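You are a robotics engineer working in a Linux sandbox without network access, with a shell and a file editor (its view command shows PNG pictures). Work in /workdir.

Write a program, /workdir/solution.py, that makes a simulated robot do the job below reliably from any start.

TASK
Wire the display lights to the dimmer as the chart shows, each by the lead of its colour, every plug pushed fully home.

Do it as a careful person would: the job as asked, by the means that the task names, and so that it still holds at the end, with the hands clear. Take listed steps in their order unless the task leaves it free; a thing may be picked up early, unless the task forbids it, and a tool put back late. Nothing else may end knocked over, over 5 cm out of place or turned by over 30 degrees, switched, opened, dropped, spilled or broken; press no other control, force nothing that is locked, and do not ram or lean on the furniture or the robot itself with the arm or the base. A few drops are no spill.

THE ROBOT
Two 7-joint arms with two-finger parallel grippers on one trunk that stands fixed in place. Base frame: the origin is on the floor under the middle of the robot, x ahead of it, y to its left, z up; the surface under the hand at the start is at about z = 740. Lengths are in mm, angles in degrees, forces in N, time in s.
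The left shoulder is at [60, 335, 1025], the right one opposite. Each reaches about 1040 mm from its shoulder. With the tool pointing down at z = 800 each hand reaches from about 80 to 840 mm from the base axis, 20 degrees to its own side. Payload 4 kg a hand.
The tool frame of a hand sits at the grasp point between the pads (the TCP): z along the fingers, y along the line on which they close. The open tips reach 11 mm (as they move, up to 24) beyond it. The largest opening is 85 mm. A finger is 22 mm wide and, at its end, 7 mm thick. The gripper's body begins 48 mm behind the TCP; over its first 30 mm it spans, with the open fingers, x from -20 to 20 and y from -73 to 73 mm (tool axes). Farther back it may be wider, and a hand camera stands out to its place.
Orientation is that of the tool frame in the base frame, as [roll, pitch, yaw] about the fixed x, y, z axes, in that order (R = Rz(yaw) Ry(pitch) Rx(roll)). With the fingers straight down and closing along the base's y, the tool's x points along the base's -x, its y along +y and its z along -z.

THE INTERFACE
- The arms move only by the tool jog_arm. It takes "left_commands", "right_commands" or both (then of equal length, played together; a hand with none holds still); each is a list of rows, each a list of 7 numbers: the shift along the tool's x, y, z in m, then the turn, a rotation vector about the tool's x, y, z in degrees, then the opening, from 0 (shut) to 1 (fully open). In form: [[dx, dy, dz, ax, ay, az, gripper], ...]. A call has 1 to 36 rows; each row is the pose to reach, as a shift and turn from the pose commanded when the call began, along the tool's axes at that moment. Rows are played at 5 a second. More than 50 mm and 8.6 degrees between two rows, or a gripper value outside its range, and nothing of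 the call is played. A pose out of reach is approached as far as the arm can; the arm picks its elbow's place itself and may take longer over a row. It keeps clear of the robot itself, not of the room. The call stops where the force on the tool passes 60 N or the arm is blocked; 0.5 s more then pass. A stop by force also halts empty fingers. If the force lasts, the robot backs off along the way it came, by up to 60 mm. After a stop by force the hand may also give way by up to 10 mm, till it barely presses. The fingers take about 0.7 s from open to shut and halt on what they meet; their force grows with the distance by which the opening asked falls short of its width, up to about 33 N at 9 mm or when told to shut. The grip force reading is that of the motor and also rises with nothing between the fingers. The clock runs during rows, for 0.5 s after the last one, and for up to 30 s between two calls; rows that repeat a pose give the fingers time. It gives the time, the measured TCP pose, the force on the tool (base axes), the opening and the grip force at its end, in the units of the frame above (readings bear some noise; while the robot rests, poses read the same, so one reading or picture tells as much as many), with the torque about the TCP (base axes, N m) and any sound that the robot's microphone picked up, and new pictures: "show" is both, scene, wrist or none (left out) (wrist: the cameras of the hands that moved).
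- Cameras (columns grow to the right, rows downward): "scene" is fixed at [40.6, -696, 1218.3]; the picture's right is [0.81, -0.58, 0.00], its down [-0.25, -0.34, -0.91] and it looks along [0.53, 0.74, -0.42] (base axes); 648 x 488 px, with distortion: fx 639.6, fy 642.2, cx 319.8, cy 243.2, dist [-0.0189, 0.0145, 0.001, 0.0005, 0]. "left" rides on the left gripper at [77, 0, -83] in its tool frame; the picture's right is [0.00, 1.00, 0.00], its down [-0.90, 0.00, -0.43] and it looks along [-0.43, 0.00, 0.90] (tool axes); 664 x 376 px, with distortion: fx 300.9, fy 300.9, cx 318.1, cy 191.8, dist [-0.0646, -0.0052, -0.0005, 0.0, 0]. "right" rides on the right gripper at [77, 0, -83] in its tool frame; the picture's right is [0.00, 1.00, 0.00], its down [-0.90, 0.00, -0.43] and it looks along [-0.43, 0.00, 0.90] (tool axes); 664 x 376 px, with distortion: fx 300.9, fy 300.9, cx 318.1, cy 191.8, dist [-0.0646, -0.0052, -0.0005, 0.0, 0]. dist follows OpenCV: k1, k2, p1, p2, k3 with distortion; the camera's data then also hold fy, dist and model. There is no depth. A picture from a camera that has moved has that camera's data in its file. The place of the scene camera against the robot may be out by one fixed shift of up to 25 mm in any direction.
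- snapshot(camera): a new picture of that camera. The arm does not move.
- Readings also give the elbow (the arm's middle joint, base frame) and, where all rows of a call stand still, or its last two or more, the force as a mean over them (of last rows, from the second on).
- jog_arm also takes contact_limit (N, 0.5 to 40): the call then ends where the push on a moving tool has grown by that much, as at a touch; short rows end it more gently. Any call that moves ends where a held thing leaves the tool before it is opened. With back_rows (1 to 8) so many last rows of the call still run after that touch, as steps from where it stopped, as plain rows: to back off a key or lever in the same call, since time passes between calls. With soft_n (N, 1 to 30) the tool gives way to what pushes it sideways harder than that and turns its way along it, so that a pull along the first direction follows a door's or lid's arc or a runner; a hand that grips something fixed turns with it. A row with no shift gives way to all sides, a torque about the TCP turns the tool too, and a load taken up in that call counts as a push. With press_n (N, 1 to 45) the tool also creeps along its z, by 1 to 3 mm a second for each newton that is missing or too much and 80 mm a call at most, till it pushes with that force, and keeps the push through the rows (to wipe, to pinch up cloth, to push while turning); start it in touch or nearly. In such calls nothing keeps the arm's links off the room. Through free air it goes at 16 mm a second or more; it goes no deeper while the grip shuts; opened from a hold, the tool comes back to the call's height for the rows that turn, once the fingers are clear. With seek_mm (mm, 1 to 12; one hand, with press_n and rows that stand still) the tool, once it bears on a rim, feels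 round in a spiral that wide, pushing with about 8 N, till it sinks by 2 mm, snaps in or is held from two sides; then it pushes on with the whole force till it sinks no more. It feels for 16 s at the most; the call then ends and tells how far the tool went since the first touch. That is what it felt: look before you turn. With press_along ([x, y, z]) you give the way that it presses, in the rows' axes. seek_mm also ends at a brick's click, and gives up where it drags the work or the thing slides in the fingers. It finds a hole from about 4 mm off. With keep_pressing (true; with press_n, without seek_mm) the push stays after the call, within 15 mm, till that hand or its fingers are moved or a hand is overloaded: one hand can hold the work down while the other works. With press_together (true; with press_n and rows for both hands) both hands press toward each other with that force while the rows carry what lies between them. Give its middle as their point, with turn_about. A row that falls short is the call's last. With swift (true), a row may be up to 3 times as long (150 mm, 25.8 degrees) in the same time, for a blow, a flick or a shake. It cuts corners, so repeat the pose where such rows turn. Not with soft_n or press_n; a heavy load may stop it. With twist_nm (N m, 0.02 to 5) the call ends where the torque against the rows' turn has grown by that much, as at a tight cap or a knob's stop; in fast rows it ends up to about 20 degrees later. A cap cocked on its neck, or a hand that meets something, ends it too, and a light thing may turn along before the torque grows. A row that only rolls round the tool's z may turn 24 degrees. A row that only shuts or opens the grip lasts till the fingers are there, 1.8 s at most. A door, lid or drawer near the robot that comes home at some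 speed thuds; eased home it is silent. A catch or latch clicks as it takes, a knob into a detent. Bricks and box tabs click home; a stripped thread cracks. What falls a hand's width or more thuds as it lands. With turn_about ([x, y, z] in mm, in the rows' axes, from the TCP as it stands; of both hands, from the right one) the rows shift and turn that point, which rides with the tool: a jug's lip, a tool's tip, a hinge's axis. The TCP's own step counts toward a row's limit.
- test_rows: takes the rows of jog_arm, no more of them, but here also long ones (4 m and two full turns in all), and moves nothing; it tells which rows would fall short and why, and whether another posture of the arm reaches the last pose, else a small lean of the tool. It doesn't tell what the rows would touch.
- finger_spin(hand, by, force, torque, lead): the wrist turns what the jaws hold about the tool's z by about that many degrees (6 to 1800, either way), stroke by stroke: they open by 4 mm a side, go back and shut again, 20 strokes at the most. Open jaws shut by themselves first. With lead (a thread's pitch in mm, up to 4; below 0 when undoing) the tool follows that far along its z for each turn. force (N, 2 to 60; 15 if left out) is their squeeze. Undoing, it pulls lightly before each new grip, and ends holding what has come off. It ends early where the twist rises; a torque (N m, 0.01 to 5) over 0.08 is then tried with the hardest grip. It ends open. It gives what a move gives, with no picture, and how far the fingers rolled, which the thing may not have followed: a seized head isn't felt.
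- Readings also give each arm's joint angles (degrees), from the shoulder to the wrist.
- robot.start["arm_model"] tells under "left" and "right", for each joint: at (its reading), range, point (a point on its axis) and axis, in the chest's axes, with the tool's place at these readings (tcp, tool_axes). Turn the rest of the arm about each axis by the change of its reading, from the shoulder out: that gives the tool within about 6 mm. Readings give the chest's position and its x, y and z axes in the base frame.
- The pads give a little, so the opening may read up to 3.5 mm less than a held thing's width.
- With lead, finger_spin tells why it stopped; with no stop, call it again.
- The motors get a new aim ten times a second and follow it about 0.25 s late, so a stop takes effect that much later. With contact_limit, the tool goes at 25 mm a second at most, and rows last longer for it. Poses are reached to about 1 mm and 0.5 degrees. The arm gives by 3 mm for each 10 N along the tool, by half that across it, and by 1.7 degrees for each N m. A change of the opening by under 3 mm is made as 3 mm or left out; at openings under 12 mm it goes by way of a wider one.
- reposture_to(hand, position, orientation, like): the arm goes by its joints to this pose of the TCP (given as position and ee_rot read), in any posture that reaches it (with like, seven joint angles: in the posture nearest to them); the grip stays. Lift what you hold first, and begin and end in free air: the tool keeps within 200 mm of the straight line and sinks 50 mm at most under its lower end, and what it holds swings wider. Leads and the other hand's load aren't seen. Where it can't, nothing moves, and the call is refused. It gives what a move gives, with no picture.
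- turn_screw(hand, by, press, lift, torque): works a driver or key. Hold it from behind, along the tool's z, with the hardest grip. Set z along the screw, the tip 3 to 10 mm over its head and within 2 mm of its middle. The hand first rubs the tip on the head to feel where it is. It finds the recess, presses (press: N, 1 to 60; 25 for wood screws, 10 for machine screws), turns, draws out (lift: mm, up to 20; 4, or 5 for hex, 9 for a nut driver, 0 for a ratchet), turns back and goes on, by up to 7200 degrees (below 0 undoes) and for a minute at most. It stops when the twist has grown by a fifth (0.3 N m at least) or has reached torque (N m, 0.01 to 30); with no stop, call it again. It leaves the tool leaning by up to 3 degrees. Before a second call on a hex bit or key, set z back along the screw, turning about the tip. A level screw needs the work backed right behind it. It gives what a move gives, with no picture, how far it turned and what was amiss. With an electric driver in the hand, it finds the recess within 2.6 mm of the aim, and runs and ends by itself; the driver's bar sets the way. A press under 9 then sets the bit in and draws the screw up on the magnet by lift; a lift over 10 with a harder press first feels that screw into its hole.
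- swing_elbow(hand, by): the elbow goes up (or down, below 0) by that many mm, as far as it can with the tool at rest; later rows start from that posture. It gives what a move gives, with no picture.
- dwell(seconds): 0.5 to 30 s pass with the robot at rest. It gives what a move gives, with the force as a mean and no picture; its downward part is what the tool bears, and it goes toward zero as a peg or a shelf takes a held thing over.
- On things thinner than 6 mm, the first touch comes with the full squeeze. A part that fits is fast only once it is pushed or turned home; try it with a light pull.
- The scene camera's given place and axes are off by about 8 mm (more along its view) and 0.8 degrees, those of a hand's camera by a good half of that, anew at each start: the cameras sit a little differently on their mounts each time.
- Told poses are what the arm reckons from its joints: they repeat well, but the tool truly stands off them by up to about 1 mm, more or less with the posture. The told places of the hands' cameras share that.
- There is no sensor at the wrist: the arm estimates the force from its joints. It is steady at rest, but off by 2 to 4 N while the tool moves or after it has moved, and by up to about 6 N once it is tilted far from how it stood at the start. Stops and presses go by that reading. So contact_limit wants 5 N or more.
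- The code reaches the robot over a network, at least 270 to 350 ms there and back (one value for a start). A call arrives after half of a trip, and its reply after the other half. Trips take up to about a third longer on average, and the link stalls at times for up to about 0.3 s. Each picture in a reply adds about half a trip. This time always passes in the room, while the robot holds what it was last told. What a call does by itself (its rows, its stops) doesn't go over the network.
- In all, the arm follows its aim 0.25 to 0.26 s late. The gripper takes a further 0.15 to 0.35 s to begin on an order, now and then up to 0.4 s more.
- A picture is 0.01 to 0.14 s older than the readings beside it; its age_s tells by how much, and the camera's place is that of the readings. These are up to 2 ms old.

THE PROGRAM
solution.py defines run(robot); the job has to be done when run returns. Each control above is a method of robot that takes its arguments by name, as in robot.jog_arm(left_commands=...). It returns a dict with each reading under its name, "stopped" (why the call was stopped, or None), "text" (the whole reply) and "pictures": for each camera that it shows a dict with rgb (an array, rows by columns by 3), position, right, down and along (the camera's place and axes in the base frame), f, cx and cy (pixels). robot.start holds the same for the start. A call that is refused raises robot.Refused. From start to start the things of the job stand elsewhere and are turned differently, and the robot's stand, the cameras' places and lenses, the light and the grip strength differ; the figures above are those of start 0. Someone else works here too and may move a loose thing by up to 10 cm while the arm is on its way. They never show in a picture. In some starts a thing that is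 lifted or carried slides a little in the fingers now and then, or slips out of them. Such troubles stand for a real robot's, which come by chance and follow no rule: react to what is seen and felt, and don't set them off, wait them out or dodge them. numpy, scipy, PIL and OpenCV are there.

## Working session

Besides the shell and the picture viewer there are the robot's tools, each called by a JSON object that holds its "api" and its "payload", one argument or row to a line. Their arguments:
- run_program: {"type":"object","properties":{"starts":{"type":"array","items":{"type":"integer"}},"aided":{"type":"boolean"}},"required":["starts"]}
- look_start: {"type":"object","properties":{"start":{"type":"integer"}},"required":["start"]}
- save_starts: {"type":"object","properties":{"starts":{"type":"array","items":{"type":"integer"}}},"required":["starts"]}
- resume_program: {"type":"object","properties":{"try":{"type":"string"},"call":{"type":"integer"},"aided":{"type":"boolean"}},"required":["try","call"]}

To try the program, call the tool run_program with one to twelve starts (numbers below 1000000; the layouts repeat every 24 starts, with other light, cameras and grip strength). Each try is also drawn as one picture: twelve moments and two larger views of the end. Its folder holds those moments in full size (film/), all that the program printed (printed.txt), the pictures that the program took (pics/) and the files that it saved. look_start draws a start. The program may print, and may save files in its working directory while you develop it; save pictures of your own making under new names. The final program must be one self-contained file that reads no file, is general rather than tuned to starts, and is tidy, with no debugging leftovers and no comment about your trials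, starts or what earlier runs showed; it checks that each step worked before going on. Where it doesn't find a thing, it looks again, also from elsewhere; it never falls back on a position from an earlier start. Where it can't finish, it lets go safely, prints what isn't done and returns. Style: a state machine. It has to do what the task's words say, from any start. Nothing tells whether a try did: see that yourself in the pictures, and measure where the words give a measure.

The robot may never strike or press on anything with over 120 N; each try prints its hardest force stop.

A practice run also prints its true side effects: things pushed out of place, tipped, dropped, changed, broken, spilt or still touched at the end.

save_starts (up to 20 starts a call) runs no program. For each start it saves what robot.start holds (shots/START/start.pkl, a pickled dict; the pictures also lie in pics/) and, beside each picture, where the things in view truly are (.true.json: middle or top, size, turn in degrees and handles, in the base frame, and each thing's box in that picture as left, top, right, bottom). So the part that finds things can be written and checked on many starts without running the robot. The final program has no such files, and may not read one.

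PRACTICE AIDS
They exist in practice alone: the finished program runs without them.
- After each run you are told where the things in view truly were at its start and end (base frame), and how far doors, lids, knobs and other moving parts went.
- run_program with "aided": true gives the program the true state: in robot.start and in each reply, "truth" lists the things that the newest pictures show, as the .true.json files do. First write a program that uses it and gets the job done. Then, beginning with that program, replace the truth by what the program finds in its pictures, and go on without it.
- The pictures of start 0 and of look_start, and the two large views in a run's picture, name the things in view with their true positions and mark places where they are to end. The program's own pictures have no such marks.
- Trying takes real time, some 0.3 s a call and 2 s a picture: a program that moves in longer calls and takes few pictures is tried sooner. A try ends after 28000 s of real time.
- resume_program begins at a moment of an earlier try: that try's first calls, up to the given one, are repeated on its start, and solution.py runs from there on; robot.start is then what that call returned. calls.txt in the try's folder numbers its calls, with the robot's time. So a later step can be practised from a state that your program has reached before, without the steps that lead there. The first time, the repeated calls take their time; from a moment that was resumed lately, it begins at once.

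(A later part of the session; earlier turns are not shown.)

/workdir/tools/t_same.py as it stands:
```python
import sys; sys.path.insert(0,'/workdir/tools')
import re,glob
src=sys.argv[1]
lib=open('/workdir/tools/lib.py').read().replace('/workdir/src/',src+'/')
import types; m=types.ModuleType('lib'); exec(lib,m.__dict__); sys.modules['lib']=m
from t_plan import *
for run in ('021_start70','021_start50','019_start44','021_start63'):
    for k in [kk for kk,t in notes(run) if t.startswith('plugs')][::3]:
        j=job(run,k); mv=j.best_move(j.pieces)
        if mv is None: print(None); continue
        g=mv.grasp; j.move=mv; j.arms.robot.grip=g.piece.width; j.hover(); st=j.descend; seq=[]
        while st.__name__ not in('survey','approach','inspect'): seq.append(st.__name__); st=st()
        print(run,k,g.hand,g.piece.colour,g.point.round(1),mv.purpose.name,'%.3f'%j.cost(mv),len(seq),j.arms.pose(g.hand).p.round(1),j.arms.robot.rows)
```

```bash
cd /workdir && cat src/10_geometry.py src/20_pictures.py src/30_row.py
```

```text
"""Wires the display lights to the dimmer as the chart shows.

The hand cameras measure the sockets, read the chart and find the leads. Then one plug after the other is taken,
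pushed home until it snaps, and looked at again at the end. The state machine is the class Job.
"""

import itertools
from collections import Counter
from dataclasses import dataclass, field, replace
from enum import Enum, auto
from functools import cached_property, lru_cache

import cv2
import numpy as np
from scipy import ndimage
from scipy.optimize import least_squares, linear_sum_assignment
from scipy.spatial.transform import Rotation

# ---------------------------------------------------------------------------
# Geometry. Lengths are in mm, angles in degrees, forces in N.
# ---------------------------------------------------------------------------

HANDS = ("left", "right")
SIDE = {"left": 1.0, "right": -1.0}
OTHER = {"left": "right", "right": "left"}
UP = np.array([0.0, 0.0, 1.0])
TABLE = 740.0
FULL_OPENING = 85.0
SHOULDER = np.array([60.0, 335.0, 1025.0])
WRIST_BEHIND_TCP = 309.0
REACH = (270.0, 715.0)              # from shoulder to wrist, well short of the arm's ends
WRIST_RANGE = 150.0                 # the tool turns this far to both sides of a posture's middle heading
CAMERA_AT = np.array([77.0, 0.0, -83.0])


class Posture(Enum):
    """An arm with its elbow out and its wrist bent one way or the other: the tool's middle heading, and the joints."""
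    INWARD = -45.0, (-40.0, 22.0, -70.0, 88.0, -160.0, -85.0, -25.0)
    OUTWARD = 135.0, (-40.0, 22.0, -70.0, 88.0, 20.0, 85.0, 155.0)

    def __init__(self, middle, joints):
        self.middle, self.joints = middle, joints


def turn(axis, angle):
    cos, sin = np.cos(np.radians(angle)), np.sin(np.radians(angle))
    return np.roll([[1.0, 0.0, 0.0], [0.0, cos, -sin], [0.0, sin, cos]], "xyz".index(axis), (0, 1))


def wrap(angle):
    return (angle + 180.0) % 360.0 - 180.0


def heading(yaw):
    return turn("z", yaw)[:, 0]


def lattice(*axes):
    """All combinations of these coordinates, one to a line."""
    return np.array(list(itertools.product(*axes)), float)


def box(x, y, z):
    """The eight corners of a box, given its three ranges."""
    return lattice(x, y, z)


@dataclass(frozen=True)
class Pose:
    p: np.ndarray
    R: np.ndarray

    def __matmul__(self, other):
        return Pose(self.apply(other.p), self.R @ other.R)

    def apply(self, points):
        return np.asarray(points, float) @ self.R.T + self.p

    def local(self, points):
        return (np.asarray(points, float) - self.p) @ self.R

    def inverse(self):
        return Pose(-self.p @ self.R, self.R.T)

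    def shifted(self, by):
        return Pose(self.p + by, self.R)

    def at_height(self, z):
        return self.shifted(UP * (z - self.p[2]))

    def nudged(self, step):
        """This pose after a shift and a turn, both in its own axes."""
        return self @ Pose(np.array(step[:3], float), Rotation.from_rotvec(step[3:], degrees=True).as_matrix())

    def step_to(self, other):
        change = self.inverse() @ other
        return np.r_[change.p, Rotation.from_matrix(change.R).as_rotvec(degrees=True)]

    @property
    def yaw(self):
        return float(np.degrees(np.arctan2(self.R[1, 0], self.R[0, 0])))


def level_pose(position, yaw):
    return Pose(np.array(position, float), turn("z", yaw))


def tool_axes(yaw, lean=0.0):
    """Fingers down and the camera behind, facing along yaw; lean swings the tips ahead."""
    return turn("z", yaw) @ turn("y", 180.0 - lean)


def tool_yaw(pose):
    """The way that a tool faces, as in tool_axes."""
    return float(np.degrees(np.arctan2(-pose.R[0, 1], pose.R[1, 1])))


def camera_over(position, yaw, lean):
    """The tool's pose that puts its camera at this position."""
    axes = tool_axes(yaw, lean)
    return Pose(np.array(position, float) - axes @ CAMERA_AT, axes)


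def shoulder_to_wrist(hand, pose):
    return pose.apply([0.0, 0.0, -WRIST_BEHIND_TCP]) - SHOULDER * [1.0, SIDE[hand], 1.0]


def facing(hand, posture, pose):
    """How far the wrist is turned from its middle when the tool has this pose."""
    return wrap(tool_yaw(pose) - SIDE[hand] * posture.middle)


def in_reach(hand, posture, pose, spare=0.0):
    """Whether the arm reaches this pose, with so many mm and degrees to spare."""
    return (REACH[0] + spare <= np.linalg.norm(shoulder_to_wrist(hand, pose)) <= REACH[1] - spare
            and abs(facing(hand, posture, pose)) <= WRIST_RANGE - spare)


def within_reach(hand, pose):
    """The nearest pose at the same height that the arm reaches with ease."""
    arm = shoulder_to_wrist(hand, pose)
    flat = np.hypot(arm[0], arm[1])
    least, most = np.sqrt(np.maximum(np.square(REACH) - arm[2] ** 2, 1.0))
    return pose.shifted(arm * [1.0, 1.0, 0.0] * (np.clip(flat, least + 1.0, most - 1.0) / flat - 1.0))


def tip_reach(opening):
    """How far the finger tips stand beyond the TCP; they swing on links 57 mm long."""
    return float(np.sqrt(57.1 ** 2 - (opening / 2 - 5.5) ** 2) - 32.7)


@lru_cache(maxsize=None)
def finger_parts(opening):
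    """The convex parts of both fingers, as corner points in the tool's axes."""
    pad, tip = opening / 2, tip_reach(opening)
    knuckle = box((-14, 14), (pad + 8, pad + 32), (tip - 58, tip - 47))
    parts = [box((-11, 11), (pad, pad + 7), (tip - 38, tip)),
             box((-8, 8), (pad + 7, pad + 14), (tip - 47, tip - 11)),
             np.r_[box((-14, 14), (pad + 2, pad + 16), (tip - 47, tip - 38)), knuckle],
             np.r_[box((-20, 20), (pad + 1, pad + 14), (tip - 56, tip - 45)), knuckle,
                   box((-20, 20), (6, 62 + opening / 8), (-85, -65))]]
    return [part * [1, side, 1] for side in (1, -1) for part in parts]


# ---------------------------------------------------------------------------
# Pictures
# ---------------------------------------------------------------------------

class View:
    """One picture of a hand's camera, with the place from which it was taken."""

    def __init__(self, picture, hand, tool, opening, mounts):
        self.rgb = np.asarray(picture["rgb"])
        self.hand, self.tool, self.opening, self.mounts = hand, tool, opening, mounts
        axes = np.array([picture["right"], picture["down"], picture["along"]], float).T
        self.told = Pose(np.array(picture["position"], float), Rotation.from_matrix(axes).as_matrix())
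        self.focal = np.array([picture["f"], picture.get("fy", picture["f"])], float)
        self.centre = np.array([picture["cx"], picture["cy"]], float)
        self.distortion = np.array(picture.get("dist", np.zeros(5)), float)

    @property
    def pose(self):
        """The camera's place, corrected by what is known of its mount."""
        return self.told @ self.mounts[self.hand]

    def project(self, points, pose=None):
        local = (pose or self.pose).local(points)
        depth = np.maximum(local[..., 2], 1e-3)
        x, y = np.clip(local[..., 0] / depth, -1.5, 1.5), np.clip(local[..., 1] / depth, -1.0, 1.0)
        k1, k2, p1, p2, k3 = self.distortion
        r2 = x * x + y * y
        gain = 1 + r2 * (k1 + r2 * (k2 + r2 * k3))
        bent = np.stack([x * gain + 2 * p1 * x * y + p2 * (r2 + 2 * x * x),
                         y * gain + p1 * (r2 + 2 * y * y) + 2 * p2 * x * y], -1)
        return bent * self.focal + self.centre

    def on_plane(self, pixels, origin, normal):
        """Where the rays through these pixels meet a plane."""
        pixels = np.asarray(pixels, float)
        matrix = np.array([[self.focal[0], 0, self.centre[0]], [0, self.focal[1], self.centre[1]], [0, 0, 1]])
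        flat = cv2.undistortPoints(pixels.reshape(-1, 1, 2), matrix, self.distortion).reshape(-1, 2)
        pose = self.pose
        rays = np.c_[flat, np.ones(len(flat))] @ pose.R.T
        points = pose.p + rays * (((origin - pose.p) @ normal) / (rays @ normal))[:, None]
        return points.reshape(pixels.shape[:-1] + (3,))

    @property
    def table_points(self):
        """For each pixel, where its ray meets the plane of the table."""
        pixels = np.moveaxis(np.mgrid[:self.rgb.shape[0], :self.rgb.shape[1]][::-1], 0, -1)
        return self.on_plane(pixels, UP * TABLE, UP)

    def sample(self, image, points):
        """An image of this view, read off at a grid of points in space; zero outside it."""
        pixels = self.project(points).astype(np.float32)
        return cv2.remap(image, pixels[..., 0], pixels[..., 1], cv2.INTER_LINEAR)

    def covered_by(self, parts, margin=0):
        """The pixels that these convex parts cover."""
        mask = np.zeros(self.rgb.shape[:2], np.uint8)
        for part in parts:
            if self.pose.local(part)[:, 2].min() > 10:
                cv2.fillConvexPoly(mask, cv2.convexHull(np.round(self.project(part)).astype(np.int32)), 1)
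        return cv2.dilate(mask, disc(margin)) > 0

    def unhidden(self, margin):
        """One where the picture shows the room, zero at its rim and on the fingers."""
        mask = ~self.covered_by([self.tool.apply(part) for part in finger_parts(self.opening)], margin)
        mask[:2] = mask[-2:] = mask[:, :2] = mask[:, -2:] = False
        return mask.astype(np.float32)

    @cached_property
    def balanced(self):
        """The picture, scaled so that the pale table top reads one in each channel."""
        image = cv2.GaussianBlur(self.rgb.astype(np.float32), (0, 0), 0.6)
        pixels = image[:260:3, ::3].reshape(-1, 3)
        light = pixels.sum(1)
        low, high = np.percentile(light, [55, 92])
        return image / np.median(pixels[(light >= low) & (light <= high)], 0)

    @cached_property
    def grey(self):
        return self.balanced.mean(2)

    @cached_property
    def colours(self):
        """For each colour of lead, how much of each pixel it covers."""
        red, green, blue = np.moveaxis(self.balanced + 0.02, 2, 0)
        tints = {"red": (red - green) / (red + green), "blue": (blue - red) / (blue + red),
                 "yellow": (green - blue) / (green + blue)}
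        shares = {colour: np.clip((tint - 0.05) / 0.34, 0, 1) for colour, tint in tints.items()}
        shares["red"] *= np.clip(1 - 2 * shares["yellow"], 0, 1)
        bright = self.balanced.max(2)
        ground = cv2.morphologyEx(cv2.blur(bright, (3, 3)), cv2.MORPH_CLOSE, np.ones((51, 51), np.uint8))
        untinted = np.clip(1.3 - 2 * np.max([*shares.values()], 0), 0, 1)
        shares["black"] = np.clip((0.72 - bright / (ground + 0.01)) / 0.38, 0, 1) * untinted
        return shares


def disc(radius):
    return cv2.getStructuringElement(cv2.MORPH_ELLIPSE, (2 * int(radius) + 1,) * 2)


def grid(frame, xs, ys, zs):
    """Points along two of a frame's axes; the third is given as one number."""
    return frame.apply(np.stack(np.meshgrid(xs, ys, zs, indexing="ij"), -1).squeeze())


def peak_offset(before, at, after):
    return 0.5 * (before - after) / min(before - 2 * at + after, -1e-9)


def peak(profile):
    """Where a profile is highest, to a fraction of a step."""
    k = 1 + int(np.argmax(profile[1:-1]))
    return k + float(np.clip(peak_offset(*profile[k - 1:k + 2]), -1, 1))


# ---------------------------------------------------------------------------
# The row of boxes and its sockets. The row's frame stands on the table in the
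# plane of the boxes' fronts: x into the boxes, y along them, z up.
# ---------------------------------------------------------------------------

SOCKET_HEIGHT = 30.0


def box_feet(view, stretch):
    """Points at which, going away from the robot, such a stretch of pale table first meets something large and dark."""
    xs, ys = np.arange(250.0, 1000.0, 1.0), np.arange(-560.0, 560.0, 2.0)
    points = grid(level_pose([0.0, 0.0, TABLE], 0.0), xs, ys, 0.0)
    grey, seen = view.sample(view.grey, points), view.sample(view.unhidden(16), points) > 0.99
    dark = cv2.morphologyEx(((grey < 0.55) & seen).astype(np.uint8), cv2.MORPH_OPEN, np.ones((21, 13), np.uint8))
    pale = (grey > 0.62) & seen
    step = np.gradient(ndimage.gaussian_filter(grey, 1.0), axis=0)
    feet = {}
    for i, j in np.argwhere(np.diff(dark.astype(int), axis=0) > 0):
        if stretch + 8 <= i < len(xs) - 20 and pale[i - 8 - stretch:i - 8, j].mean() > 0.45:
            feet.setdefault(j, [xs[i - 4 + np.argmin(step[i - 4:i + 16, j])], ys[j], TABLE])
    return np.array([*feet.values()]).reshape(-1, 3)


def find_row(views):
    """The frame of the nearest line along which dark boxes stand."""
    feet = np.concatenate([box_feet(view, 140) for view in views])
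    lines = [np.abs(feet @ heading(yaw) - depth) < 6 for yaw in np.arange(-30.0, 30.1, 1.0)
             for depth in np.unique(np.round(feet @ heading(yaw) / 4) * 4)]
    lines = [line for line in lines if line.sum() >= 60]
    if not lines:
        return None
    nearest = np.median(feet[min(lines, key=lambda line: np.median(feet[line, 0])), 0])
    feet = feet[max((line for line in lines if np.median(feet[line, 0]) < nearest + 60), key=np.sum)]
    slope, depth = np.polyfit(feet[:, 1], feet[:, 0], 1)
    return level_pose([depth, 0.0, TABLE], -np.degrees(np.arctan(slope)))


def table_depth(views, row):
    """How far the pale table top reaches from the row toward the robot, as far as these views show it."""
    xs, ys = np.arange(-450.0, -150.0), np.arange(-280.0, 280.0, 4.0)
    strips = [view.sample(view.grey, grid(row, xs, row.local(view.pose.p)[1] + ys, 0.0)) for view in views]
    profile = np.median(np.hstack(strips), 1)
    return -float(xs[np.argmax(profile > 0.82 * np.median(profile[-60:]))])


def socket_patterns(kind, pitch):
    """The look of a socket's mouth and of its rim, as two orthonormal patterns with no mean."""
    y, z = np.meshgrid(np.arange(-26, 27) * pitch, np.arange(-15, 16) * pitch, indexing="ij")
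    outside = np.hypot(y, z) - 3.1 if kind == "round" else np.maximum(np.abs(y) - 6.5, np.abs(z) - 2.8)
    looks = [np.ones_like(y), 1 / (1 + np.exp(outside / 0.45)), np.exp(-0.5 * ((outside - 0.8) / 0.8) ** 2)]
    patterns = np.linalg.qr(np.stack(looks, -1).reshape(-1, 3))[0].T
    return patterns[1:].reshape(2, *y.shape).astype(np.float32)


def find_sockets(view, row):
    """The empty sockets in one view of the row's front, each as its kind and its pixel."""
    pitch = 0.4
    ys = row.local(view.pose.p)[1] + np.arange(-230.0, 230.0, pitch)
    zs = SOCKET_HEIGHT + np.arange(-16.0, 16.0, pitch)
    points = grid(row, 0.0, ys, zs)
    image = np.log(view.sample(view.balanced, points) + 0.2)
    usable = cv2.erode(view.sample(view.unhidden(6), points), np.ones((53, 31), np.uint8), borderValue=0) > 0.99
    sight = points - view.pose.p
    usable &= (sight @ row.R[:, 0] > 0.45 * np.linalg.norm(sight, axis=-1)) & (np.abs(zs - SOCKET_HEIGHT) < 7)
    found = []
    for kind in ("round", "flat"):
        patterns = socket_patterns(kind, pitch)
        window = np.ones_like(patterns[0])
        spread = cv2.filter2D(image ** 2, -1, window) - cv2.filter2D(image, -1, window) ** 2 / window.size
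        explained = sum(cv2.filter2D(image, -1, pattern) ** 2 for pattern in patterns).sum(2)
        score = explained / (spread.sum(2) + 1e-4 * window.size)
        for i, j in np.argwhere(usable & (score > 0.5) & (score == ndimage.maximum_filter(score, 21))):
            point = row.apply([0.0, ys[i] + pitch * peak_offset(*score[i - 1:i + 2, j]),
                               zs[j] + pitch * peak_offset(*score[i, j - 1:j + 2])])
            found.append((score[i, j], kind, point))
    kept = []
    for _, kind, point in sorted(found, key=lambda entry: -entry[0]):
        if all(np.linalg.norm(point - other) > 15 for _, other in kept):
            kept.append((kind, point))
    return [(kind, view.project(point)) for kind, point in kept]


def finger_marks(views):
    """Where one hand's open fingers end in its pictures: (point from the told camera, picture axis, pixel)."""
    view, marks = views[0], []
    grey = np.percentile([each.grey for each in views], 85, axis=0)
    pad, tip = view.opening / 2, tip_reach(view.opening)
    for side in (1, -1):
        column, line = np.round(view.project(view.tool.apply([0.0, side * (pad + 3), tip]), view.told)).astype(int)
        window = grey[line - 50:line + 50, column + side * 60:column - side * 60:-side]
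        pieces = ndimage.label(cv2.morphologyEx((window < 0.5).astype(np.uint8), cv2.MORPH_OPEN, disc(3)))[0]
        finger = np.argwhere(pieces == np.bincount(pieces[-1], minlength=2)[1:].argmax() + 1)
        top, inner = finger[:, 0].min(), finger[:, 1].max()
        if top < 6 or inner > window.shape[1] - 7:
            continue
        down = -np.gradient(window[top - 5:top + 5, finger[finger[:, 0] <= top + 1, 1]].mean(1))
        inward = np.gradient(window[finger[finger[:, 1] == inner, 0], inner - 4:inner + 6].mean(0))
        marks += [([10.0, side * (pad + 3.5), tip - 0.7], 1, line - 50 + top - 5 + peak(down)),
                  ([-10.0, side * pad, tip - 2.0], 0, column + side * (60 - (inner - 4 + peak(inward))))]
    return [(np.mean([each.told.local(each.tool.apply(point)) for each in views], 0), axis, pixel)
            for point, axis, pixel in marks]


@dataclass(eq=False)
class Socket:
    along: float                    # its place along the row
    sightings: list = field(default_factory=list)
    kinds: list = field(default_factory=list)
    filled: bool = False

    @property
    def kind(self):
        return max(("flat", "round"), key=self.kinds.count)


def group_sightings(row, views, trust_depth):
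    """The sockets that at least two of these views show, from left to right."""
    sockets = []
    for view in views:
        feet = row.local(box_feet(view, 24))[:, 0] if not trust_depth else np.zeros(0)
        feet = feet[np.abs(feet) < 20]
        front = row.shifted(row.R[:, 0] * (np.median(feet) if len(feet) > 15 else 0.0))
        for kind, pixel in find_sockets(view, front):
            along = row.local(view.on_plane(pixel, front.p, front.R[:, 0]))[1]
            socket = next((socket for socket in sockets if abs(socket.along - along) < 14), None)
            if socket is None:
                sockets.append(socket := Socket(along))
            socket.sightings.append((view, pixel))
            socket.kinds.append(kind)
    return sorted((socket for socket in sockets if len(socket.sightings) > 1), key=lambda socket: -socket.along)


def adjust(row, sockets, marks, mounts):
    """Fits the row, its sockets and the mounts of both cameras to all sightings and finger marks."""
    origin = level_pose(np.zeros(3), 0.0)

    def unpack(values):
        fitted = {hand: origin.nudged(values[6 * k:6 * k + 6]) for k, hand in enumerate(HANDS)}
        return fitted, row.nudged([values[12], 0.0, 0.0, 0.0, 0.0, values[13]]), values[14:]

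    def misses(values):
        fitted, frame, places = unpack(values)
        return np.reshape([view.project(frame.apply([0.0, along, SOCKET_HEIGHT]), view.told @ fitted[view.hand]) - pixel
                           for socket, along in zip(sockets, places) for view, pixel in socket.sightings], (-1, 2))

    def residuals(values):
        fitted = unpack(values)[0]
        fingers = [view.project(point, fitted[view.hand])[axis] - pixel
                   for view, found in marks for point, axis, pixel in found]
        priors = values / np.r_[[20, 20, 30, 2, 2, 2] * 2, np.full(len(values) - 12, 1e3)]
        return np.r_[misses(values).ravel(), fingers, priors[:14]]

    start = np.r_[np.zeros(14), [socket.along for socket in sockets]]
    best = least_squares(residuals, least_squares(residuals, start, loss="soft_l1").x, loss="cauchy", f_scale=1.0).x
    errors = iter(np.linalg.norm(misses(best), axis=1))
    fitted, frame, places = unpack(best)
    mounts.update(fitted)
    for socket, along in zip(sockets, places):
        socket.along = along
        socket.sightings = [sighting for sighting in socket.sightings if next(errors) < 2.5]
    return frame


def measure_row(row, views, mounts):
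    """Calibrates the cameras and measures the row; returns it with the sockets that were seen well."""
    by_hand = [[view for view in views if view.hand == hand] for hand in HANDS]
    marks = [(own[0], finger_marks(own)) for own in by_hand if own]
    sockets = []
    for stage in range(3):
        row = adjust(row, sockets, marks, mounts)
        if stage < 2:
            sockets = group_sightings(row, views, trust_depth=stage > 0)
    return row, [socket for socket in sockets if len(socket.sightings) > 1]
```

```bash
cd /workdir && sed -i "s/('021_start70','021_start50','019_start44','021_start63')/('021_start67','021_start68','019_start46','021_start63')/" tools/t_same.py && (time python tools/t_same.py /workdir/old/src_024 > /tmp/a.txt 2>&1 & python tools/t_same.py /workdir/src > /tmp/b.txt 2>&1; wait); diff /tmp/a.txt /tmp/b.txt && echo SAME; wc -l /tmp/a.txt; tail -5 /tmp/b.txt
```

```text
SAME
19 /tmp/a.txt
019_start46 238 right yellow [ 444.3 -374.7  746. ] INSERT 0.581 7 [ 619.4 -370.4  965. ] 126
021_start63 23 left yellow [570.6  83.2 746. ] LAY 4.400 5 [502.6  51.5 965. ] 69
021_start63 63 left red [551.6 238.7 746. ] COMB 2.925 2 [550.6 197.1 800.7] 52
021_start63 108 left black [553.9 -44.9 746. ] INSERT 0.910 7 [619.5 229.3 965. ] 101
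021_start63 167 left red [529.4 111.1 746. ] INSERT 0.668 7 [574.2 -93.3 965. ] 109
real	0m30.610s
user	0m29.102s
sys	0m0.770s
```

```bash
cd /workdir && cat src/70_job.py
```

```text
# ---------------------------------------------------------------------------
# The job, as a state machine: each state is a method that returns the next.
# ---------------------------------------------------------------------------

TRAVEL_HEIGHT = TABLE + 225.0       # of an empty hand's TCP: above all that stands in the row
HOVER = 70.0                        # of the last look before a grasp, above it
SEATED = 14.0                       # from the row's front to the middle of a plug that is home
RUN_UP = 17.0                       # a push begins this far from home
TOUCH, SNAG = 8.0, 14.0             # forces at which the fingers have met something, and a carried lead is caught
EMPTY = 0.6                         # shut fingers that read less than this hold nothing
PUSHES = (28.0, 40.0)
SAGS = (0.0, 12.0, 4.0)             # a held plug is taken to point down by this much: in the pushes, and in the search
HAULS = ((SNAG, ((0, 25), (0, 50), (0, 72), (60, 45), (62, 10))),     # force, and angles sideways and upward
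         (22.0, ((25, 20), (50, 25), (62, 35), (62, 10))))
SPAN = 385.0                        # between its plugs, a lead hangs just clear of the table
SOCKET_VIEWS = ((400, 0, 22), (280, 0, 22), (150, 0, 22), (130, -32, 18), (60, 32, 18), (10, 0, 10))  # aside, yaw, lean
SURVEYS = ((195, 215), (140, 120), (240, 165), (130, 290), (180, 150))   # cameras: back from the row, and to each side
MOST_ROUNDS = 48


@dataclass(eq=False)
class Move:
    """What is to be done with one plug, and the socket that it is meant for."""
    grasp: Grasp
    socket: Socket
    purpose: Purpose
    held: Pose = None               # the plug, in the tool's axes
    width: float = 0.0              # of what the fingers shut on
    askew: bool = False             # the plug has turned out not to sit true in the fingers
    misses: int = 0                 # pushes that have not got it home
    place: Pose = None              # at which the plug is to be laid down

    @property
    def hand(self):
        return self.grasp.hand

    def tool_for(self, plug_pose):
        return plug_pose @ self.held.inverse()


class Job:
    def __init__(self, robot):
        self.arms = Arms(robot)
        self.row, self.depth, self.row_views, self.sockets, self.wiring = None, 0.0, [], [], {}
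        self.sights, self.pieces, self.buried, self.move = [], [], Counter(), None
        self.doubtful, self.to_reseat, self.presses = {}, [], Counter()
        self.tries, self.failed_grasps, self.used_places, self.on_edge = Counter(), [], [], {}

    def note(self, *words):
        getattr(self.arms.robot, "note", lambda *a: None)(*words)

    def run(self):
        state = self.take_posture
        while state:
            self.tries[state.__name__] += 1
            self.note("STATE", state.__name__)
            state = state()

    # ----- getting to know the room -----

    def take_posture(self):
        self.arms.move(**{hand: [self.free_places(hand)[0]] for hand in HANDS})
        return self.locate_row if all(self.assume(hand, Posture.INWARD) for hand in HANDS) else self.finish

    def locate_row(self):
        x, y, lean = [(360, 190, 12), (300, 250, 10), (440, 160, 15)][self.tries["locate_row"] - 1]
        self.arms.move(look=True, **{hand: [camera_over([x, SIDE[hand] * y, 1150], 0, lean)] for hand in HANDS})
        self.arms.mounts.update({hand: level_pose(np.zeros(3), 0.0) for hand in HANDS})
        self.row, self.row_views, self.tries["measure_sockets"] = find_row(self.arms.views.values()), [], 0
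        if self.row:
            return self.measure_sockets
        return self.locate_row if self.tries["locate_row"] < 3 else self.finish

    def measure_sockets(self):
        again = self.tries["measure_sockets"] - 1
        distance, drop = 215 + 25 * again, 42 - 3 * again
        for hand in HANDS:
            side = SIDE[hand]
            self.park(OTHER[hand])
            for along, yaw, lean in SOCKET_VIEWS:
                aim = self.row.apply([0.0, side * (along + 45 * again), SOCKET_HEIGHT])
                yaw = self.row.yaw + side * yaw
                sight = turn("z", yaw) @ turn("y", drop + (22 - lean) * 0.8)[:, 0]
                self.row_views.append(self.look(hand, aim - distance * sight, yaw, lean))
        self.row, self.sockets = measure_row(self.row, self.row_views, self.arms.mounts)
        self.note("row", self.row.p.round(1), round(self.row.yaw, 2), [(s.kind[0], round(float(s.along), 1), len(s.sightings)) for s in self.sockets])
        if len(self.sockets) == 8:
            return self.read_chart
        if len(self.sockets) >= 4 and again < 2:
            return self.measure_sockets
        return self.locate_row if self.tries["locate_row"] < 3 else self.finish

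    def read_chart(self):
        views = [("right", -80, -30, 450, 28), ("left", -80, 30, 450, 28), ("right", -40, -110, 400, 35),
                 ("left", -40, 110, 400, 35), ("right", -130, 0, 400, 38), ("left", -130, 0, 500, 22)]
        hand, ahead, aside, height, lean = views[self.tries["read_chart"] - 1]
        self.park(OTHER[hand])
        view = self.look(hand, self.row.apply([ahead, self.middle + aside, height]), self.row.yaw, lean)
        wiring, match = read_wiring(view, self.row, self.sockets)
        self.note("chart", round(match, 2), {c: [round(s.along - self.middle) for s in ss] for c, ss in wiring.items()})
        if match > 0.8 - 0.03 * (self.tries["read_chart"] - 1):
            self.wiring = wiring
            return self.survey
        return self.read_chart if self.tries["read_chart"] < len(views) else self.finish

    # ----- one plug after the other -----

    def survey(self):
        """Looks over the table with both hands; from another place after each setback, or if a plug is missing."""
        if self.to_reseat:
            return self.reseat
        if self.tries["survey"] > MOST_ROUNDS:
            return self.finish
        if all(socket.filled for socket in self.sockets) or "pop" in self.arms.heard:
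            return self.inspect
        if not all(self.assume(hand, Posture.INWARD) for hand in HANDS):
            return self.finish
        self.arms.openings.update(left=FULL_OPENING, right=FULL_OPENING)
        self.sights = []
        for again in (0, 1):
            back, apart = SURVEYS[(self.tries["setback"] + again) % len(SURVEYS)]
            spots = {hand: self.row.apply([-back, self.middle + SIDE[hand] * apart, 370.0]) for hand in HANDS}
            self.arms.move(look=True, **{hand: [within_reach(hand, camera_over(spot, self.row.yaw, -9))]
                                         for hand, spot in spots.items()})
            self.depth = max(self.depth, table_depth(self.arms.views.values(), self.row))
            self.sights += [self.sight(hand) for hand in HANDS]
            self.find_leads()
            if sum(piece.is_plug for piece in self.pieces) == sum(not socket.filled for socket in self.sockets):
                break
        self.note("buried", dict(self.buried), len(self.sights))
        self.note("plugs", " ".join("%s %d,%d,%d %.2f%s" % (p.colour[:3], *p.pose.p[:2], p.pose.yaw, p.score, "!" * int(p.urgent)) for p in self.pieces if p.is_plug))
        return self.choose

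    def choose(self):
        self.move = self.best_move(self.pieces)
        if self.move is None:
            self.tries["setback"] += 1
            return self.inspect
        self.tries["approach"] = self.tries["anew"] = 0
        self.presses.clear()
        return self.approach

    def approach(self):
        """Hovers over the piece and looks again: it may lie otherwise than it seemed, or have been moved."""
        arms, hand, piece = self.arms, self.move.hand, self.move.grasp.piece
        self.note("move", hand, piece.colour, piece.pose.p[:2].round(), round(piece.pose.yaw), "arc", piece.arc, "shift", (grasp := self.move.grasp).shift, "lean", grasp.lean, "roll", grasp.roll, grasp.posture.name[0], "about", grasp.about, "pin", grasp.pinched, "trod", grasp.trodden, "for", self.move.purpose.name, round(self.move.socket.along - self.middle))
        if not self.hover():
            return self.give_up_grasp
        sight = self.sight(hand)
        if piece.is_plug:
            seen = [plug for plug in self.loose_plugs([sight], piece.colour)
                    if np.linalg.norm(plug.pose.p - piece.pose.p) < 30][:1]
            seen += [part for plug in seen for part in follow_cord([sight], plug, 100.0)[::2]]
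        else:
            seen = sight.cord_near(piece)
        self.note("seen", len(seen), [(p.pose.p.round(1).tolist(), round(p.pose.yaw, 1), round(p.score, 2)) for p in seen[:1]])
        move = self.best_move(seen, planned=self.move)
        if move is None:
            return self.give_up_grasp
        self.move = move
        leeway = (24.0 if move.purpose in (Purpose.LAY, Purpose.COMB) else 12.0) * self.tries["approach"] ** 0.5
        if (move.hand == hand and move.grasp.posture is arms.posture(hand)
                and arms.is_at(hand, move.grasp.tool.shifted(UP * HOVER), leeway, leeway)):
            return self.descend
        return self.approach if self.tries["approach"] < 3 else self.give_up_grasp

    def descend(self):
        """Lowers the fingers to both sides of the piece."""
        arms, move = self.arms, self.move
        hand, grasp, tool = move.hand, move.grasp, move.grasp.tool
        arms.openings[hand] = grasp.opening
        arms.go(hand, tool.shifted(UP * 22))
        arms.feel(hand, tool, TOUCH, stride=4.5)
        self.note("grip", "arc", grasp.piece.arc, "shift", grasp.shift, "lean", grasp.lean, "roll", grasp.roll, "pin", grasp.pinched, "trod", grasp.trodden, "for", self.move.purpose.name, "short", round(arms.pose(hand).p[2] - tool.p[2], 1))
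        if not arms.is_at(hand, tool, 4.5, 4.0):
            return self.give_up_grasp
        return self.comb if move.purpose is Purpose.COMB else self.grip

    def comb(self):
        """Draws the open fingers along a plug, which pushes off a cord that lies across it."""
        arms, hand, grasp = self.arms, self.move.hand, self.move.grasp
        start, stroke = arms.pose(hand), grasp.piece.pose.R[:, 0] * grasp.stroke
        arms.feel(hand, start.shifted(stroke), TOUCH, stride=5.0)
        eased = start.shifted(0.8 * (arms.pose(hand).p - start.p))
        arms.go(hand, eased, eased.shifted(UP * 35), stride=15.0)
        self.failed_grasps.append(grasp)
        return self.take_anew(replace(grasp, shift=GRIP_SHIFT, stroke=0.0))

    def grip(self):
        """Shuts the fingers, and tells by their width what they hold."""
        arms, move = self.arms, self.move
        hand, grasp, piece = move.hand, move.grasp, move.grasp.piece
        move.held = grasp.held_at(arms.pose(hand).p[2])
        arms.set_opening(hand, 0.0)
        move.width = arms.width(hand)
        self.note("gripped", move.width)
        if not piece.is_plug:
            return (self.haul if piece.hangs else self.lift) if EMPTY < move.width < 6.0 else self.give_up_grasp
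        flat, narrow = (abs(move.width - width) < 1.3 for width in (piece.width, PLUG_HEIGHT))
        if move.purpose is Purpose.PRESS:
            move.socket.filled = move.width > CORD_WIDTH + 3
            return self.push if flat else self.give_up_grasp
        self.on_edge[piece.colour] = [piece.pose] if narrow and not flat else []
        if (flat or narrow) and piece.on_edge == flat:
            arms.set_opening(hand, grasp.opening)
            arms.go(hand, arms.pose(hand).shifted(UP * 35), stride=15.0)
            return self.take_anew(grasp)
        if not (flat or narrow):
            aslant = piece.width > PLUG_HEIGHT and grasp.pinched < PINCH and 0.0 < move.width - piece.width < 5.0
            if not aslant:
                return self.give_up_grasp
            move.purpose, move.askew = Purpose.LAY, not grasp.roll
        return self.ease_off if grasp.roll else self.lift

    def ease_off(self):
        """Moves a plug off the row, but not past its lead's other plug: crossed ends would twist the lead."""
        arms, move = self.arms, self.move
        move.place = next(filter(self.has_room, places_beside(move.grasp.piece, self.sights)), None)
        if move.place is None:
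            return self.lift
        arms.go(move.hand, arms.pose(move.hand).shifted(UP * 15), stride=8.0)
        return self.lay_down

    def give_up_grasp(self):
        self.note("give up", self.arms.reply["stopped"])
        self.failed_grasps.append(self.move.grasp)
        self.tries["setback"] += 1
        self.let_go()
        self.retreat(OTHER[self.move.hand])
        return self.survey

    def haul(self):
        """Draws a hanging plug onto the table: its cord is raised over the lead's other plug and laid to one side."""
        arms, hand, grasp = self.arms, self.move.hand, self.move.grasp
        start, seat = arms.pose(hand), self.seated(self.wiring[grasp.piece.colour])[0]
        radius = 0.85 * np.linalg.norm(grasp.point - seat.p)
        self.note("haul", round(radius))
        force, route = HAULS[(self.tries["haul"] - 1) % len(HAULS)]
        way = [seat.apply(radius * turn("z", 180.0 - SIDE[hand] * swing) @ turn("y", -rise)[:, 0])
               for swing, rise in route]
        self.failed_grasps.append(grasp)
        arms.tow(hand, *[within_reach(hand, start.shifted(point - grasp.point)) for point in way], force=force)
        arms.feel(hand, self.off_the_row(arms.pose(hand)).at_height(start.p[2] + 5.0), TOUCH, stride=5.0)
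        return self.release

    def lift(self):
        """Draws the plug out from under whatever lies on its front, and raises it clear of the other leads."""
        arms, move = self.arms, self.move
        grasp, start, laying = move.grasp, arms.pose(move.hand), move.purpose is Purpose.LAY
        draw = 0.0 if grasp.shift > 0 else 35.0 if laying else 15.0
        drawn = start.shifted(UP * 5 - grasp.piece.pose.R[:, 0] * draw)
        if not gripper_is_clear(drawn, grasp.opening, self.row, self.seated(self.sockets)):
            drawn = start.shifted(UP * 5)
        lifted = self.off_the_row(drawn.shifted(UP * ((38.0 if laying else CARRY_HEIGHT) - 11.0)))
        if arms.tow(move.hand, drawn, lifted, force=SNAG) and self.is_holding() and not laying:
            return self.carry if move.purpose is Purpose.INSERT else self.hand_over
        return self.lay_down

    def hand_over(self):
        """The hands meet at a right angle about the plug, so that the second one gets it by its narrow sides."""
        arms, move, taker = self.arms, self.move, self.move.grasp.taker
        meeting = self.row @ level_pose([-140.0, self.row.local(np.zeros(3))[1], 200.0], 0.0)
        given, taken = (meeting.nudged([0, 0, 0, -45.0 * SIDE[hand], 0, 0]) for hand in (move.hand, taker.hand))
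        offered = move.tool_for(given.nudged([0, 0, (PLUG_HEIGHT - taker.piece.width) / 2, 0, 0, 0]))
        if not (arms.tow(move.hand, offered, force=SNAG) and self.is_holding() and arms.is_at(move.hand, offered)):
< truncated lines 266-387 >
...  self.arms.heard.discard("pop")
        for hand, sockets in zip(HANDS, (self.sockets[:4], self.sockets[:3:-1])):
            self.park(OTHER[hand])
            self.arms.openings[hand] = FULL_OPENING
            for socket in sockets:
                view = self.look(hand, self.row.apply([-115.0, socket.along, 270.0]), self.row.yaw, 5.0)
                colour, width, seat = self.colour_of(socket), PLUG_WIDTH[socket.kind], self.seat(socket)
                out = standing_out(view, colour, width, seat)
                self.note("inspect", colour, socket.filled, out and round(out, 1))
                if (out is None or out > (0.0, 1.0, 2.5)[self.presses[socket]]) if socket.filled else out is not None:
                    pose = seat.nudged([-np.clip(out or 0.0, 0.0, 9.0), 0, 0, 0, 0, 0])
                    self.doubtful[socket] = Piece(colour, width, pose, 1.0, Sight(view, self.row, self.depth, []))
            self.retreat(hand)
        self.to_reseat = [socket for socket in self.doubtful if self.presses[socket] < 2]
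        return self.finish if all(socket.filled for socket in self.sockets) and not self.to_reseat else self.survey

    def reseat(self):
        """Takes hold of a doubtful plug in its socket, to push it once more or to feel that it isn't there."""
        socket = self.to_reseat.pop()
        self.presses[socket] += 1
        grasps = [Grasp(hand, self.doubtful[socket], GRIP_SHIFT, lean) for lean in (0.0, 10.0, 20.0) for hand in HANDS]
        grasp = max(grasps, key=lambda grasp: (grasp.is_in_reach, -grasp.lean, SIDE[grasp.hand] * grasp.point[1]))
        self.move = Move(grasp, socket, Purpose.PRESS)
        return self.descend if self.hover() else self.give_up_grasp

    def finish(self):
        for hand in HANDS:
            self.park(hand)
        if not self.wiring:
            print("Not done: no lead is plugged in, as the sockets and the chart could not be made out.")
        for colour, sockets in self.wiring.items():
            for socket, name in zip(sockets, ("the dimmer", "its light")):
                if not socket.filled:
                    print(f"Not done: the {colour} lead is not plugged into {name}.")
                elif socket in self.doubtful:
                    print(f"Not sure: the {colour} lead was pushed into {name}, but does not look fully home.")

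    # ----- sockets -----

    @property
    def middle(self):
        return np.mean([socket.along for socket in self.sockets])

    def colour_of(self, socket):
        return next(colour for colour, sockets in self.wiring.items() if socket in sockets)

    def seat(self, socket):
        """The pose of a plug that is home in this socket."""
        return self.row @ level_pose([-SEATED, socket.along, SOCKET_HEIGHT], 0.0)

    def seated(self, sockets):
        return [self.seat(socket) for socket in sockets if socket.filled]

    # ----- the hands -----

    def look(self, hand, position, yaw, lean):
        self.arms.go(hand, within_reach(hand, camera_over(position, yaw, lean)), look=True)
        return self.arms.views[hand]

    def sight(self, hand):
        return Sight(self.arms.views[hand], self.row, self.depth, self.seated(self.sockets))

    def raised(self, hand, pose):
        return within_reach(hand, pose.at_height(max(pose.p[2], TRAVEL_HEIGHT)))

    def retreat(self, hand):
        """Draws a hand back along its fingers and up to the height at which it travels."""
        here = self.arms.pose(hand)
        if here.p[2] < TRAVEL_HEIGHT - 5:
            drawn = here.nudged([0, 0, -30, 0, 0, 0])
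            self.arms.go(hand, drawn, self.raised(hand, Pose(drawn.p, tool_axes(tool_yaw(here)))))

    def let_go(self):
        """Spreads the fingers as they rise from among the leads, so that nothing wedges between them."""
        arms, hand, seated = self.arms, self.move.hand, self.seated(self.sockets)
        for rise in (25.0, 45.0, 55.0):
            here = arms.pose(hand)
            if here.p[2] > TABLE + 140.0:
                break
            roomy = [wide for wide in (70.0, 45.0) if gripper_is_clear(here, wide, self.row, seated)]
            opening = max(roomy, default=self.move.grasp.opening)
            if opening > arms.openings[hand]:
                arms.set_opening(hand, opening)
            if not arms.go(hand, within_reach(hand, here.nudged([0, 0, -rise, 0, 0, 0])), limit=TOUCH):
                self.note("tangled", arms.reply[hand + "_force"])
                arms.go(hand, self.off_the_row(arms.pose(hand).shifted(self.row.R[:, 0] * 30)), limit=TOUCH)
        self.retreat(hand)

    def park(self, hand):
        parking = Pose(np.array([330.0, SIDE[hand] * 440.0, 1030.0]), tool_axes(SIDE[hand] * 20.0))
        if not self.arms.is_at(hand, parking):
            self.retreat(hand)
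            self.arms.go(hand, parking)

    def free_places(self, hand):
        places = ((420, 300, 1080, 0), (450, 335, 1120, 20), (400, 250, 1060, 30), (380, 380, 1100, 45))
        return [Pose(np.array([x, SIDE[hand] * y, z], float), tool_axes(SIDE[hand] * yaw)) for x, y, z, yaw in places]

    def assume(self, hand, posture):
        """Brings an arm into this posture, high over its own side of the table; tells whether it is in it."""
        for pose in self.free_places(hand):
            if not self.arms.is_in(hand, posture):
                self.retreat(hand)
                self.arms.go(hand, pose)
                self.arms.change_posture(hand, pose, posture)
        return self.arms.is_in(hand, posture)

    def hover(self):
        """Brings the hand over the planned grasp and takes a picture; tells whether it got there."""
        arms, hand, grasp = self.arms, self.move.hand, self.move.grasp
        goal = grasp.tool.shifted(UP * HOVER)
        way = [goal]
        if not (arms.is_at(hand, goal, 40.0, 25.0) and arms.is_in(hand, grasp.posture)):
            self.park(OTHER[hand])
            if not self.assume(hand, grasp.posture):
                return False
            way = [self.raised(hand, arms.pose(hand)), self.raised(hand, goal), goal]
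        arms.openings[hand] = grasp.opening
        return arms.go(hand, *way, look=True) and arms.is_at(hand, goal, 8.0, 5.0)

    def take_anew(self, grasp):
        """The state that looks again at a plug over which the hand still stands."""
        self.move, self.tries["approach"] = replace(self.move, grasp=grasp), 0
        self.tries["anew"] += 1
        return self.approach if self.tries["anew"] < 4 else self.give_up_grasp

    def aloft(self, hand, tool, anchor):
        """This pose of the tool, raised until the lead that it holds hangs between it and the lead's other plug."""
        rise = np.sqrt(max(SPAN ** 2 - np.sum((tool.p - anchor.p)[:2] ** 2), CARRY_HEIGHT ** 2))
        return within_reach(hand, tool.at_height(anchor.p[2] + rise))

    def off_the_row(self, tool):
        """This pose of the tool, drawn back from the row as far as is safe for turning."""
        return tool.shifted(-self.row.R[:, 0] * max(self.row.local(tool.p)[0] + TURNING_ROOM, 0.0))

    # ----- the held plug -----

    def is_holding(self):
        return max(self.move.width - 2.0, EMPTY) < self.arms.width(self.move.hand) < self.move.width + 2.0

    def tool_at(self, gap):
        """The tool's pose that has the held plug in line with its socket, this far from home."""
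        nose = self.seat(self.move.socket).nudged([PLUG_FRONT - gap, 0, 0, 0, -SAGS[self.move.misses], 0])
        return self.move.tool_for(nose.nudged([-PLUG_FRONT, 0, 0, 0, 0, 0]))

    def before_socket(self):
        return self.off_the_row(self.tool_at(0.0).shifted(UP * (CARRY_HEIGHT - SOCKET_HEIGHT)))

    def offset(self):
        """From where the tool would be with its plug home to where it is, in the row's axes."""
        return (self.arms.pose(self.move.hand).p - self.tool_at(0.0).p) @ self.row.R

    def gap(self):
        return -self.offset()[0]

    def is_nose_up(self):
        """Whether the plug's tip rides up the socket's face in the first push, which forces the hand down."""
        return not self.move.misses and self.offset()[2] < -0.5

    def has_snapped(self):
        return "snap" in self.arms.heard and self.gap() < 12.0

    def has_room(self, place):
        """Whether the hand can lay its plug at this place."""
        hand, grasp, tool = self.move.hand, self.move.grasp, self.move.tool_for(place)
        swing = facing(hand, grasp.posture, tool) - facing(hand, grasp.posture, self.arms.pose(hand))
        return (in_reach(hand, grasp.posture, tool) and abs(swing) < 140
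                and gripper_is_clear(tool, grasp.opening, self.row, self.seated(self.sockets)))

    def resting_place(self):
        """The best place that the hand can lay its plug at, if possible one that leads straight to the socket."""
        move, piece = self.move, self.move.grasp.piece
        now, anchors = self.arms.pose(move.hand) @ move.held, self.seated(self.wiring[piece.colour])
        fallback = None
        for place in resting_places(now, piece, move.askew, self.sockets, self.sights, anchors, self.used_places):
            from_row = -self.row.local(move.tool_for(place).p)[0]
            if TURNING_ROOM - 10.0 < from_row < self.depth - 70.0 and self.has_room(place):
                if is_handy(place, self.seat(move.socket), piece.on_edge):
                    return place
                fallback = fallback or place
        return fallback or level_pose([*now.p[:2], TABLE + PLUG_HEIGHT / 2], now.yaw)

    # ----- finding and choosing -----

    def loose_plugs(self, sights, colour):
        width = PLUG_WIDTH[self.wiring[colour][0].kind]
        margin = 55.0 if all(at_dimmer.filled for at_dimmer, _ in self.wiring.values()) else 100.0
        plugs = distinct(plug for sight in sights for plug in sight.plugs(colour, width))
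        for plug in plugs:
            plug.on_edge = any(np.linalg.norm(plug.pose.p - pose.p) < 25 for pose in self.on_edge.get(colour, []))
            plug.urgent = plug.from_row < margin and abs(self.row.local(plug.pose.p)[1] - self.middle) < 130
        return plugs

    def find_leads(self):
        """Finds the loose plugs, the pieces of cord by which they can be fetched, and which lead lies under which."""
        sights, self.pieces, strands = self.sights, [], []
        for colour, sockets in self.wiring.items():
            home = self.seated(sockets)
            if len(home) < 2:
                own = [[plug, *follow_cord(sights, plug, LEAD_LENGTH - 120.0 if home else LEAD_LENGTH / 2)]
                       for plug in self.loose_plugs(sights, colour)[:2 - len(home)]]
                self.pieces += [piece for strand in own for piece in strand[:1] + strand[1::2] if piece.arc < 180.0]
                self.pieces += [replace(piece, urgent=not own or own[0][0].urgent)
                                for seat in home for piece in far_end(sights, colour, seat)]
                strands += own
        self.buried = underpasses(sights, strands)

    def best_move(self, pieces, planned=None):
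        """The cheapest move with any of these pieces that the gripper has room for."""
        moves = [Move(grasp, socket, grasp.purpose(self.seat(socket)))
                 for piece in pieces for grasp in grasps_of(piece) if grasp.is_in_reach
                 for socket in ([planned.socket] if planned else self.wiring[piece.colour]) if not socket.filled]
        delay, seated = lru_cache(maxsize=None)(self.delay), self.seated(self.sockets)
        moves.sort(key=lambda move: self.cost(move) + (self.detour(move, planned) if planned
                                                       else delay(move.grasp.piece, move.socket)))
        for move in moves:
            if all(gripper_is_clear(tool, move.grasp.opening, self.row, seated) for tool in move.grasp.ends):
                return move
        return None

    def cost(self, move):
        failures = min(self.tries[move.hand, move.socket], 2)
        effort = {Purpose.LAY: 1.5, Purpose.COMB: 0.4}.get(move.purpose, 0.5 * failures)
        effort += 0.6 * (move.grasp.posture is not self.arms.posture(move.hand))
        return effort + move.grasp.awkwardness + sum(map(move.grasp.likeness, self.failed_grasps))

    def detour(self, move, planned):
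        """The cost of changing a plan when the hand is already over the piece; it grows with each look."""
        swing = abs(wrap(tool_yaw(move.grasp.tool) - tool_yaw(planned.grasp.tool)))
        change = 0.5 * (move.hand != planned.hand) + 0.5 * (swing > 90)
        return change * self.tries["approach"] ** 2 + np.linalg.norm(move.grasp.point - planned.grasp.point) / 120

    def covered(self, piece, socket):
        """How many loose plugs of other leads this lead is likely to come to lie on, once it is in this socket."""
        way = [self.seat(socket).apply([-45.0, 0.0, 0.0]), piece.pose.p]
        for anchor in self.seated(self.wiring[piece.colour]):
            aside = anchor.local(way[0])[1]
            way[1:] = anchor.apply([[-280.0 + abs(aside) / 4, 0.3 * aside, 0.0], [-125.0, 0.0, 0.0], [-45.0, 0.0, 0.0]])
        line = np.concatenate([np.linspace(start, end, 20) for start, end in zip(way, way[1:])])
        return sum(np.linalg.norm((line - other.pose.p)[:, :2], axis=1).min() < 28
                   for other in self.pieces if other.is_plug and other.colour != piece.colour)

    def is_just_laid(self, piece):
        """Whether this is the plug that the last move has laid ready."""
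        return (self.move.purpose is Purpose.LAY and piece.is_plug
                and any(np.linalg.norm(piece.pose.p - place.p) < 45 for place in self.used_places[-1:]))

    def delay(self, piece, socket):
        """The order of work. All leads go to the dimmer first, so that none can be dragged off the table.

        Then leads that lie on top go before those under them, and plugs near the row before those farther off.
        Only a plug that hangs from the table or is about to be covered by the others does not wait.
        """
        sockets = self.wiring[piece.colour]
        plugs = [other for other in self.pieces if other.is_plug and other.colour == piece.colour]
        distance = max((plug.from_row for plug in ([piece] if piece.is_plug else plugs)), default=200.0)
        buried = 1.5 * min(self.buried[piece.colour], 1) + 0.5 * min(self.buried[piece.colour], 3)
        begun = self.move is not None and self.move.socket is socket
        haste = 8.0 * (piece.hangs and not plugs) + piece.urgent * (10.0 if distance < 55 else 8.0)
        curls = piece.is_plug and len(plugs) == 2 and would_curl(piece, plugs, socket, sockets)
        if begun and self.is_just_laid(piece):
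            haste, curls = 1.5 + 10.0 * self.move.grasp.piece.urgent, False
        return ((7.0 + buried if socket is sockets[1] else 0.4 * buried) + distance / 100
                + 0.8 * self.covered(piece, socket) + 1.0 * curls - 1.0 * begun - haste)


def run(robot):
    Job(robot).run()
```

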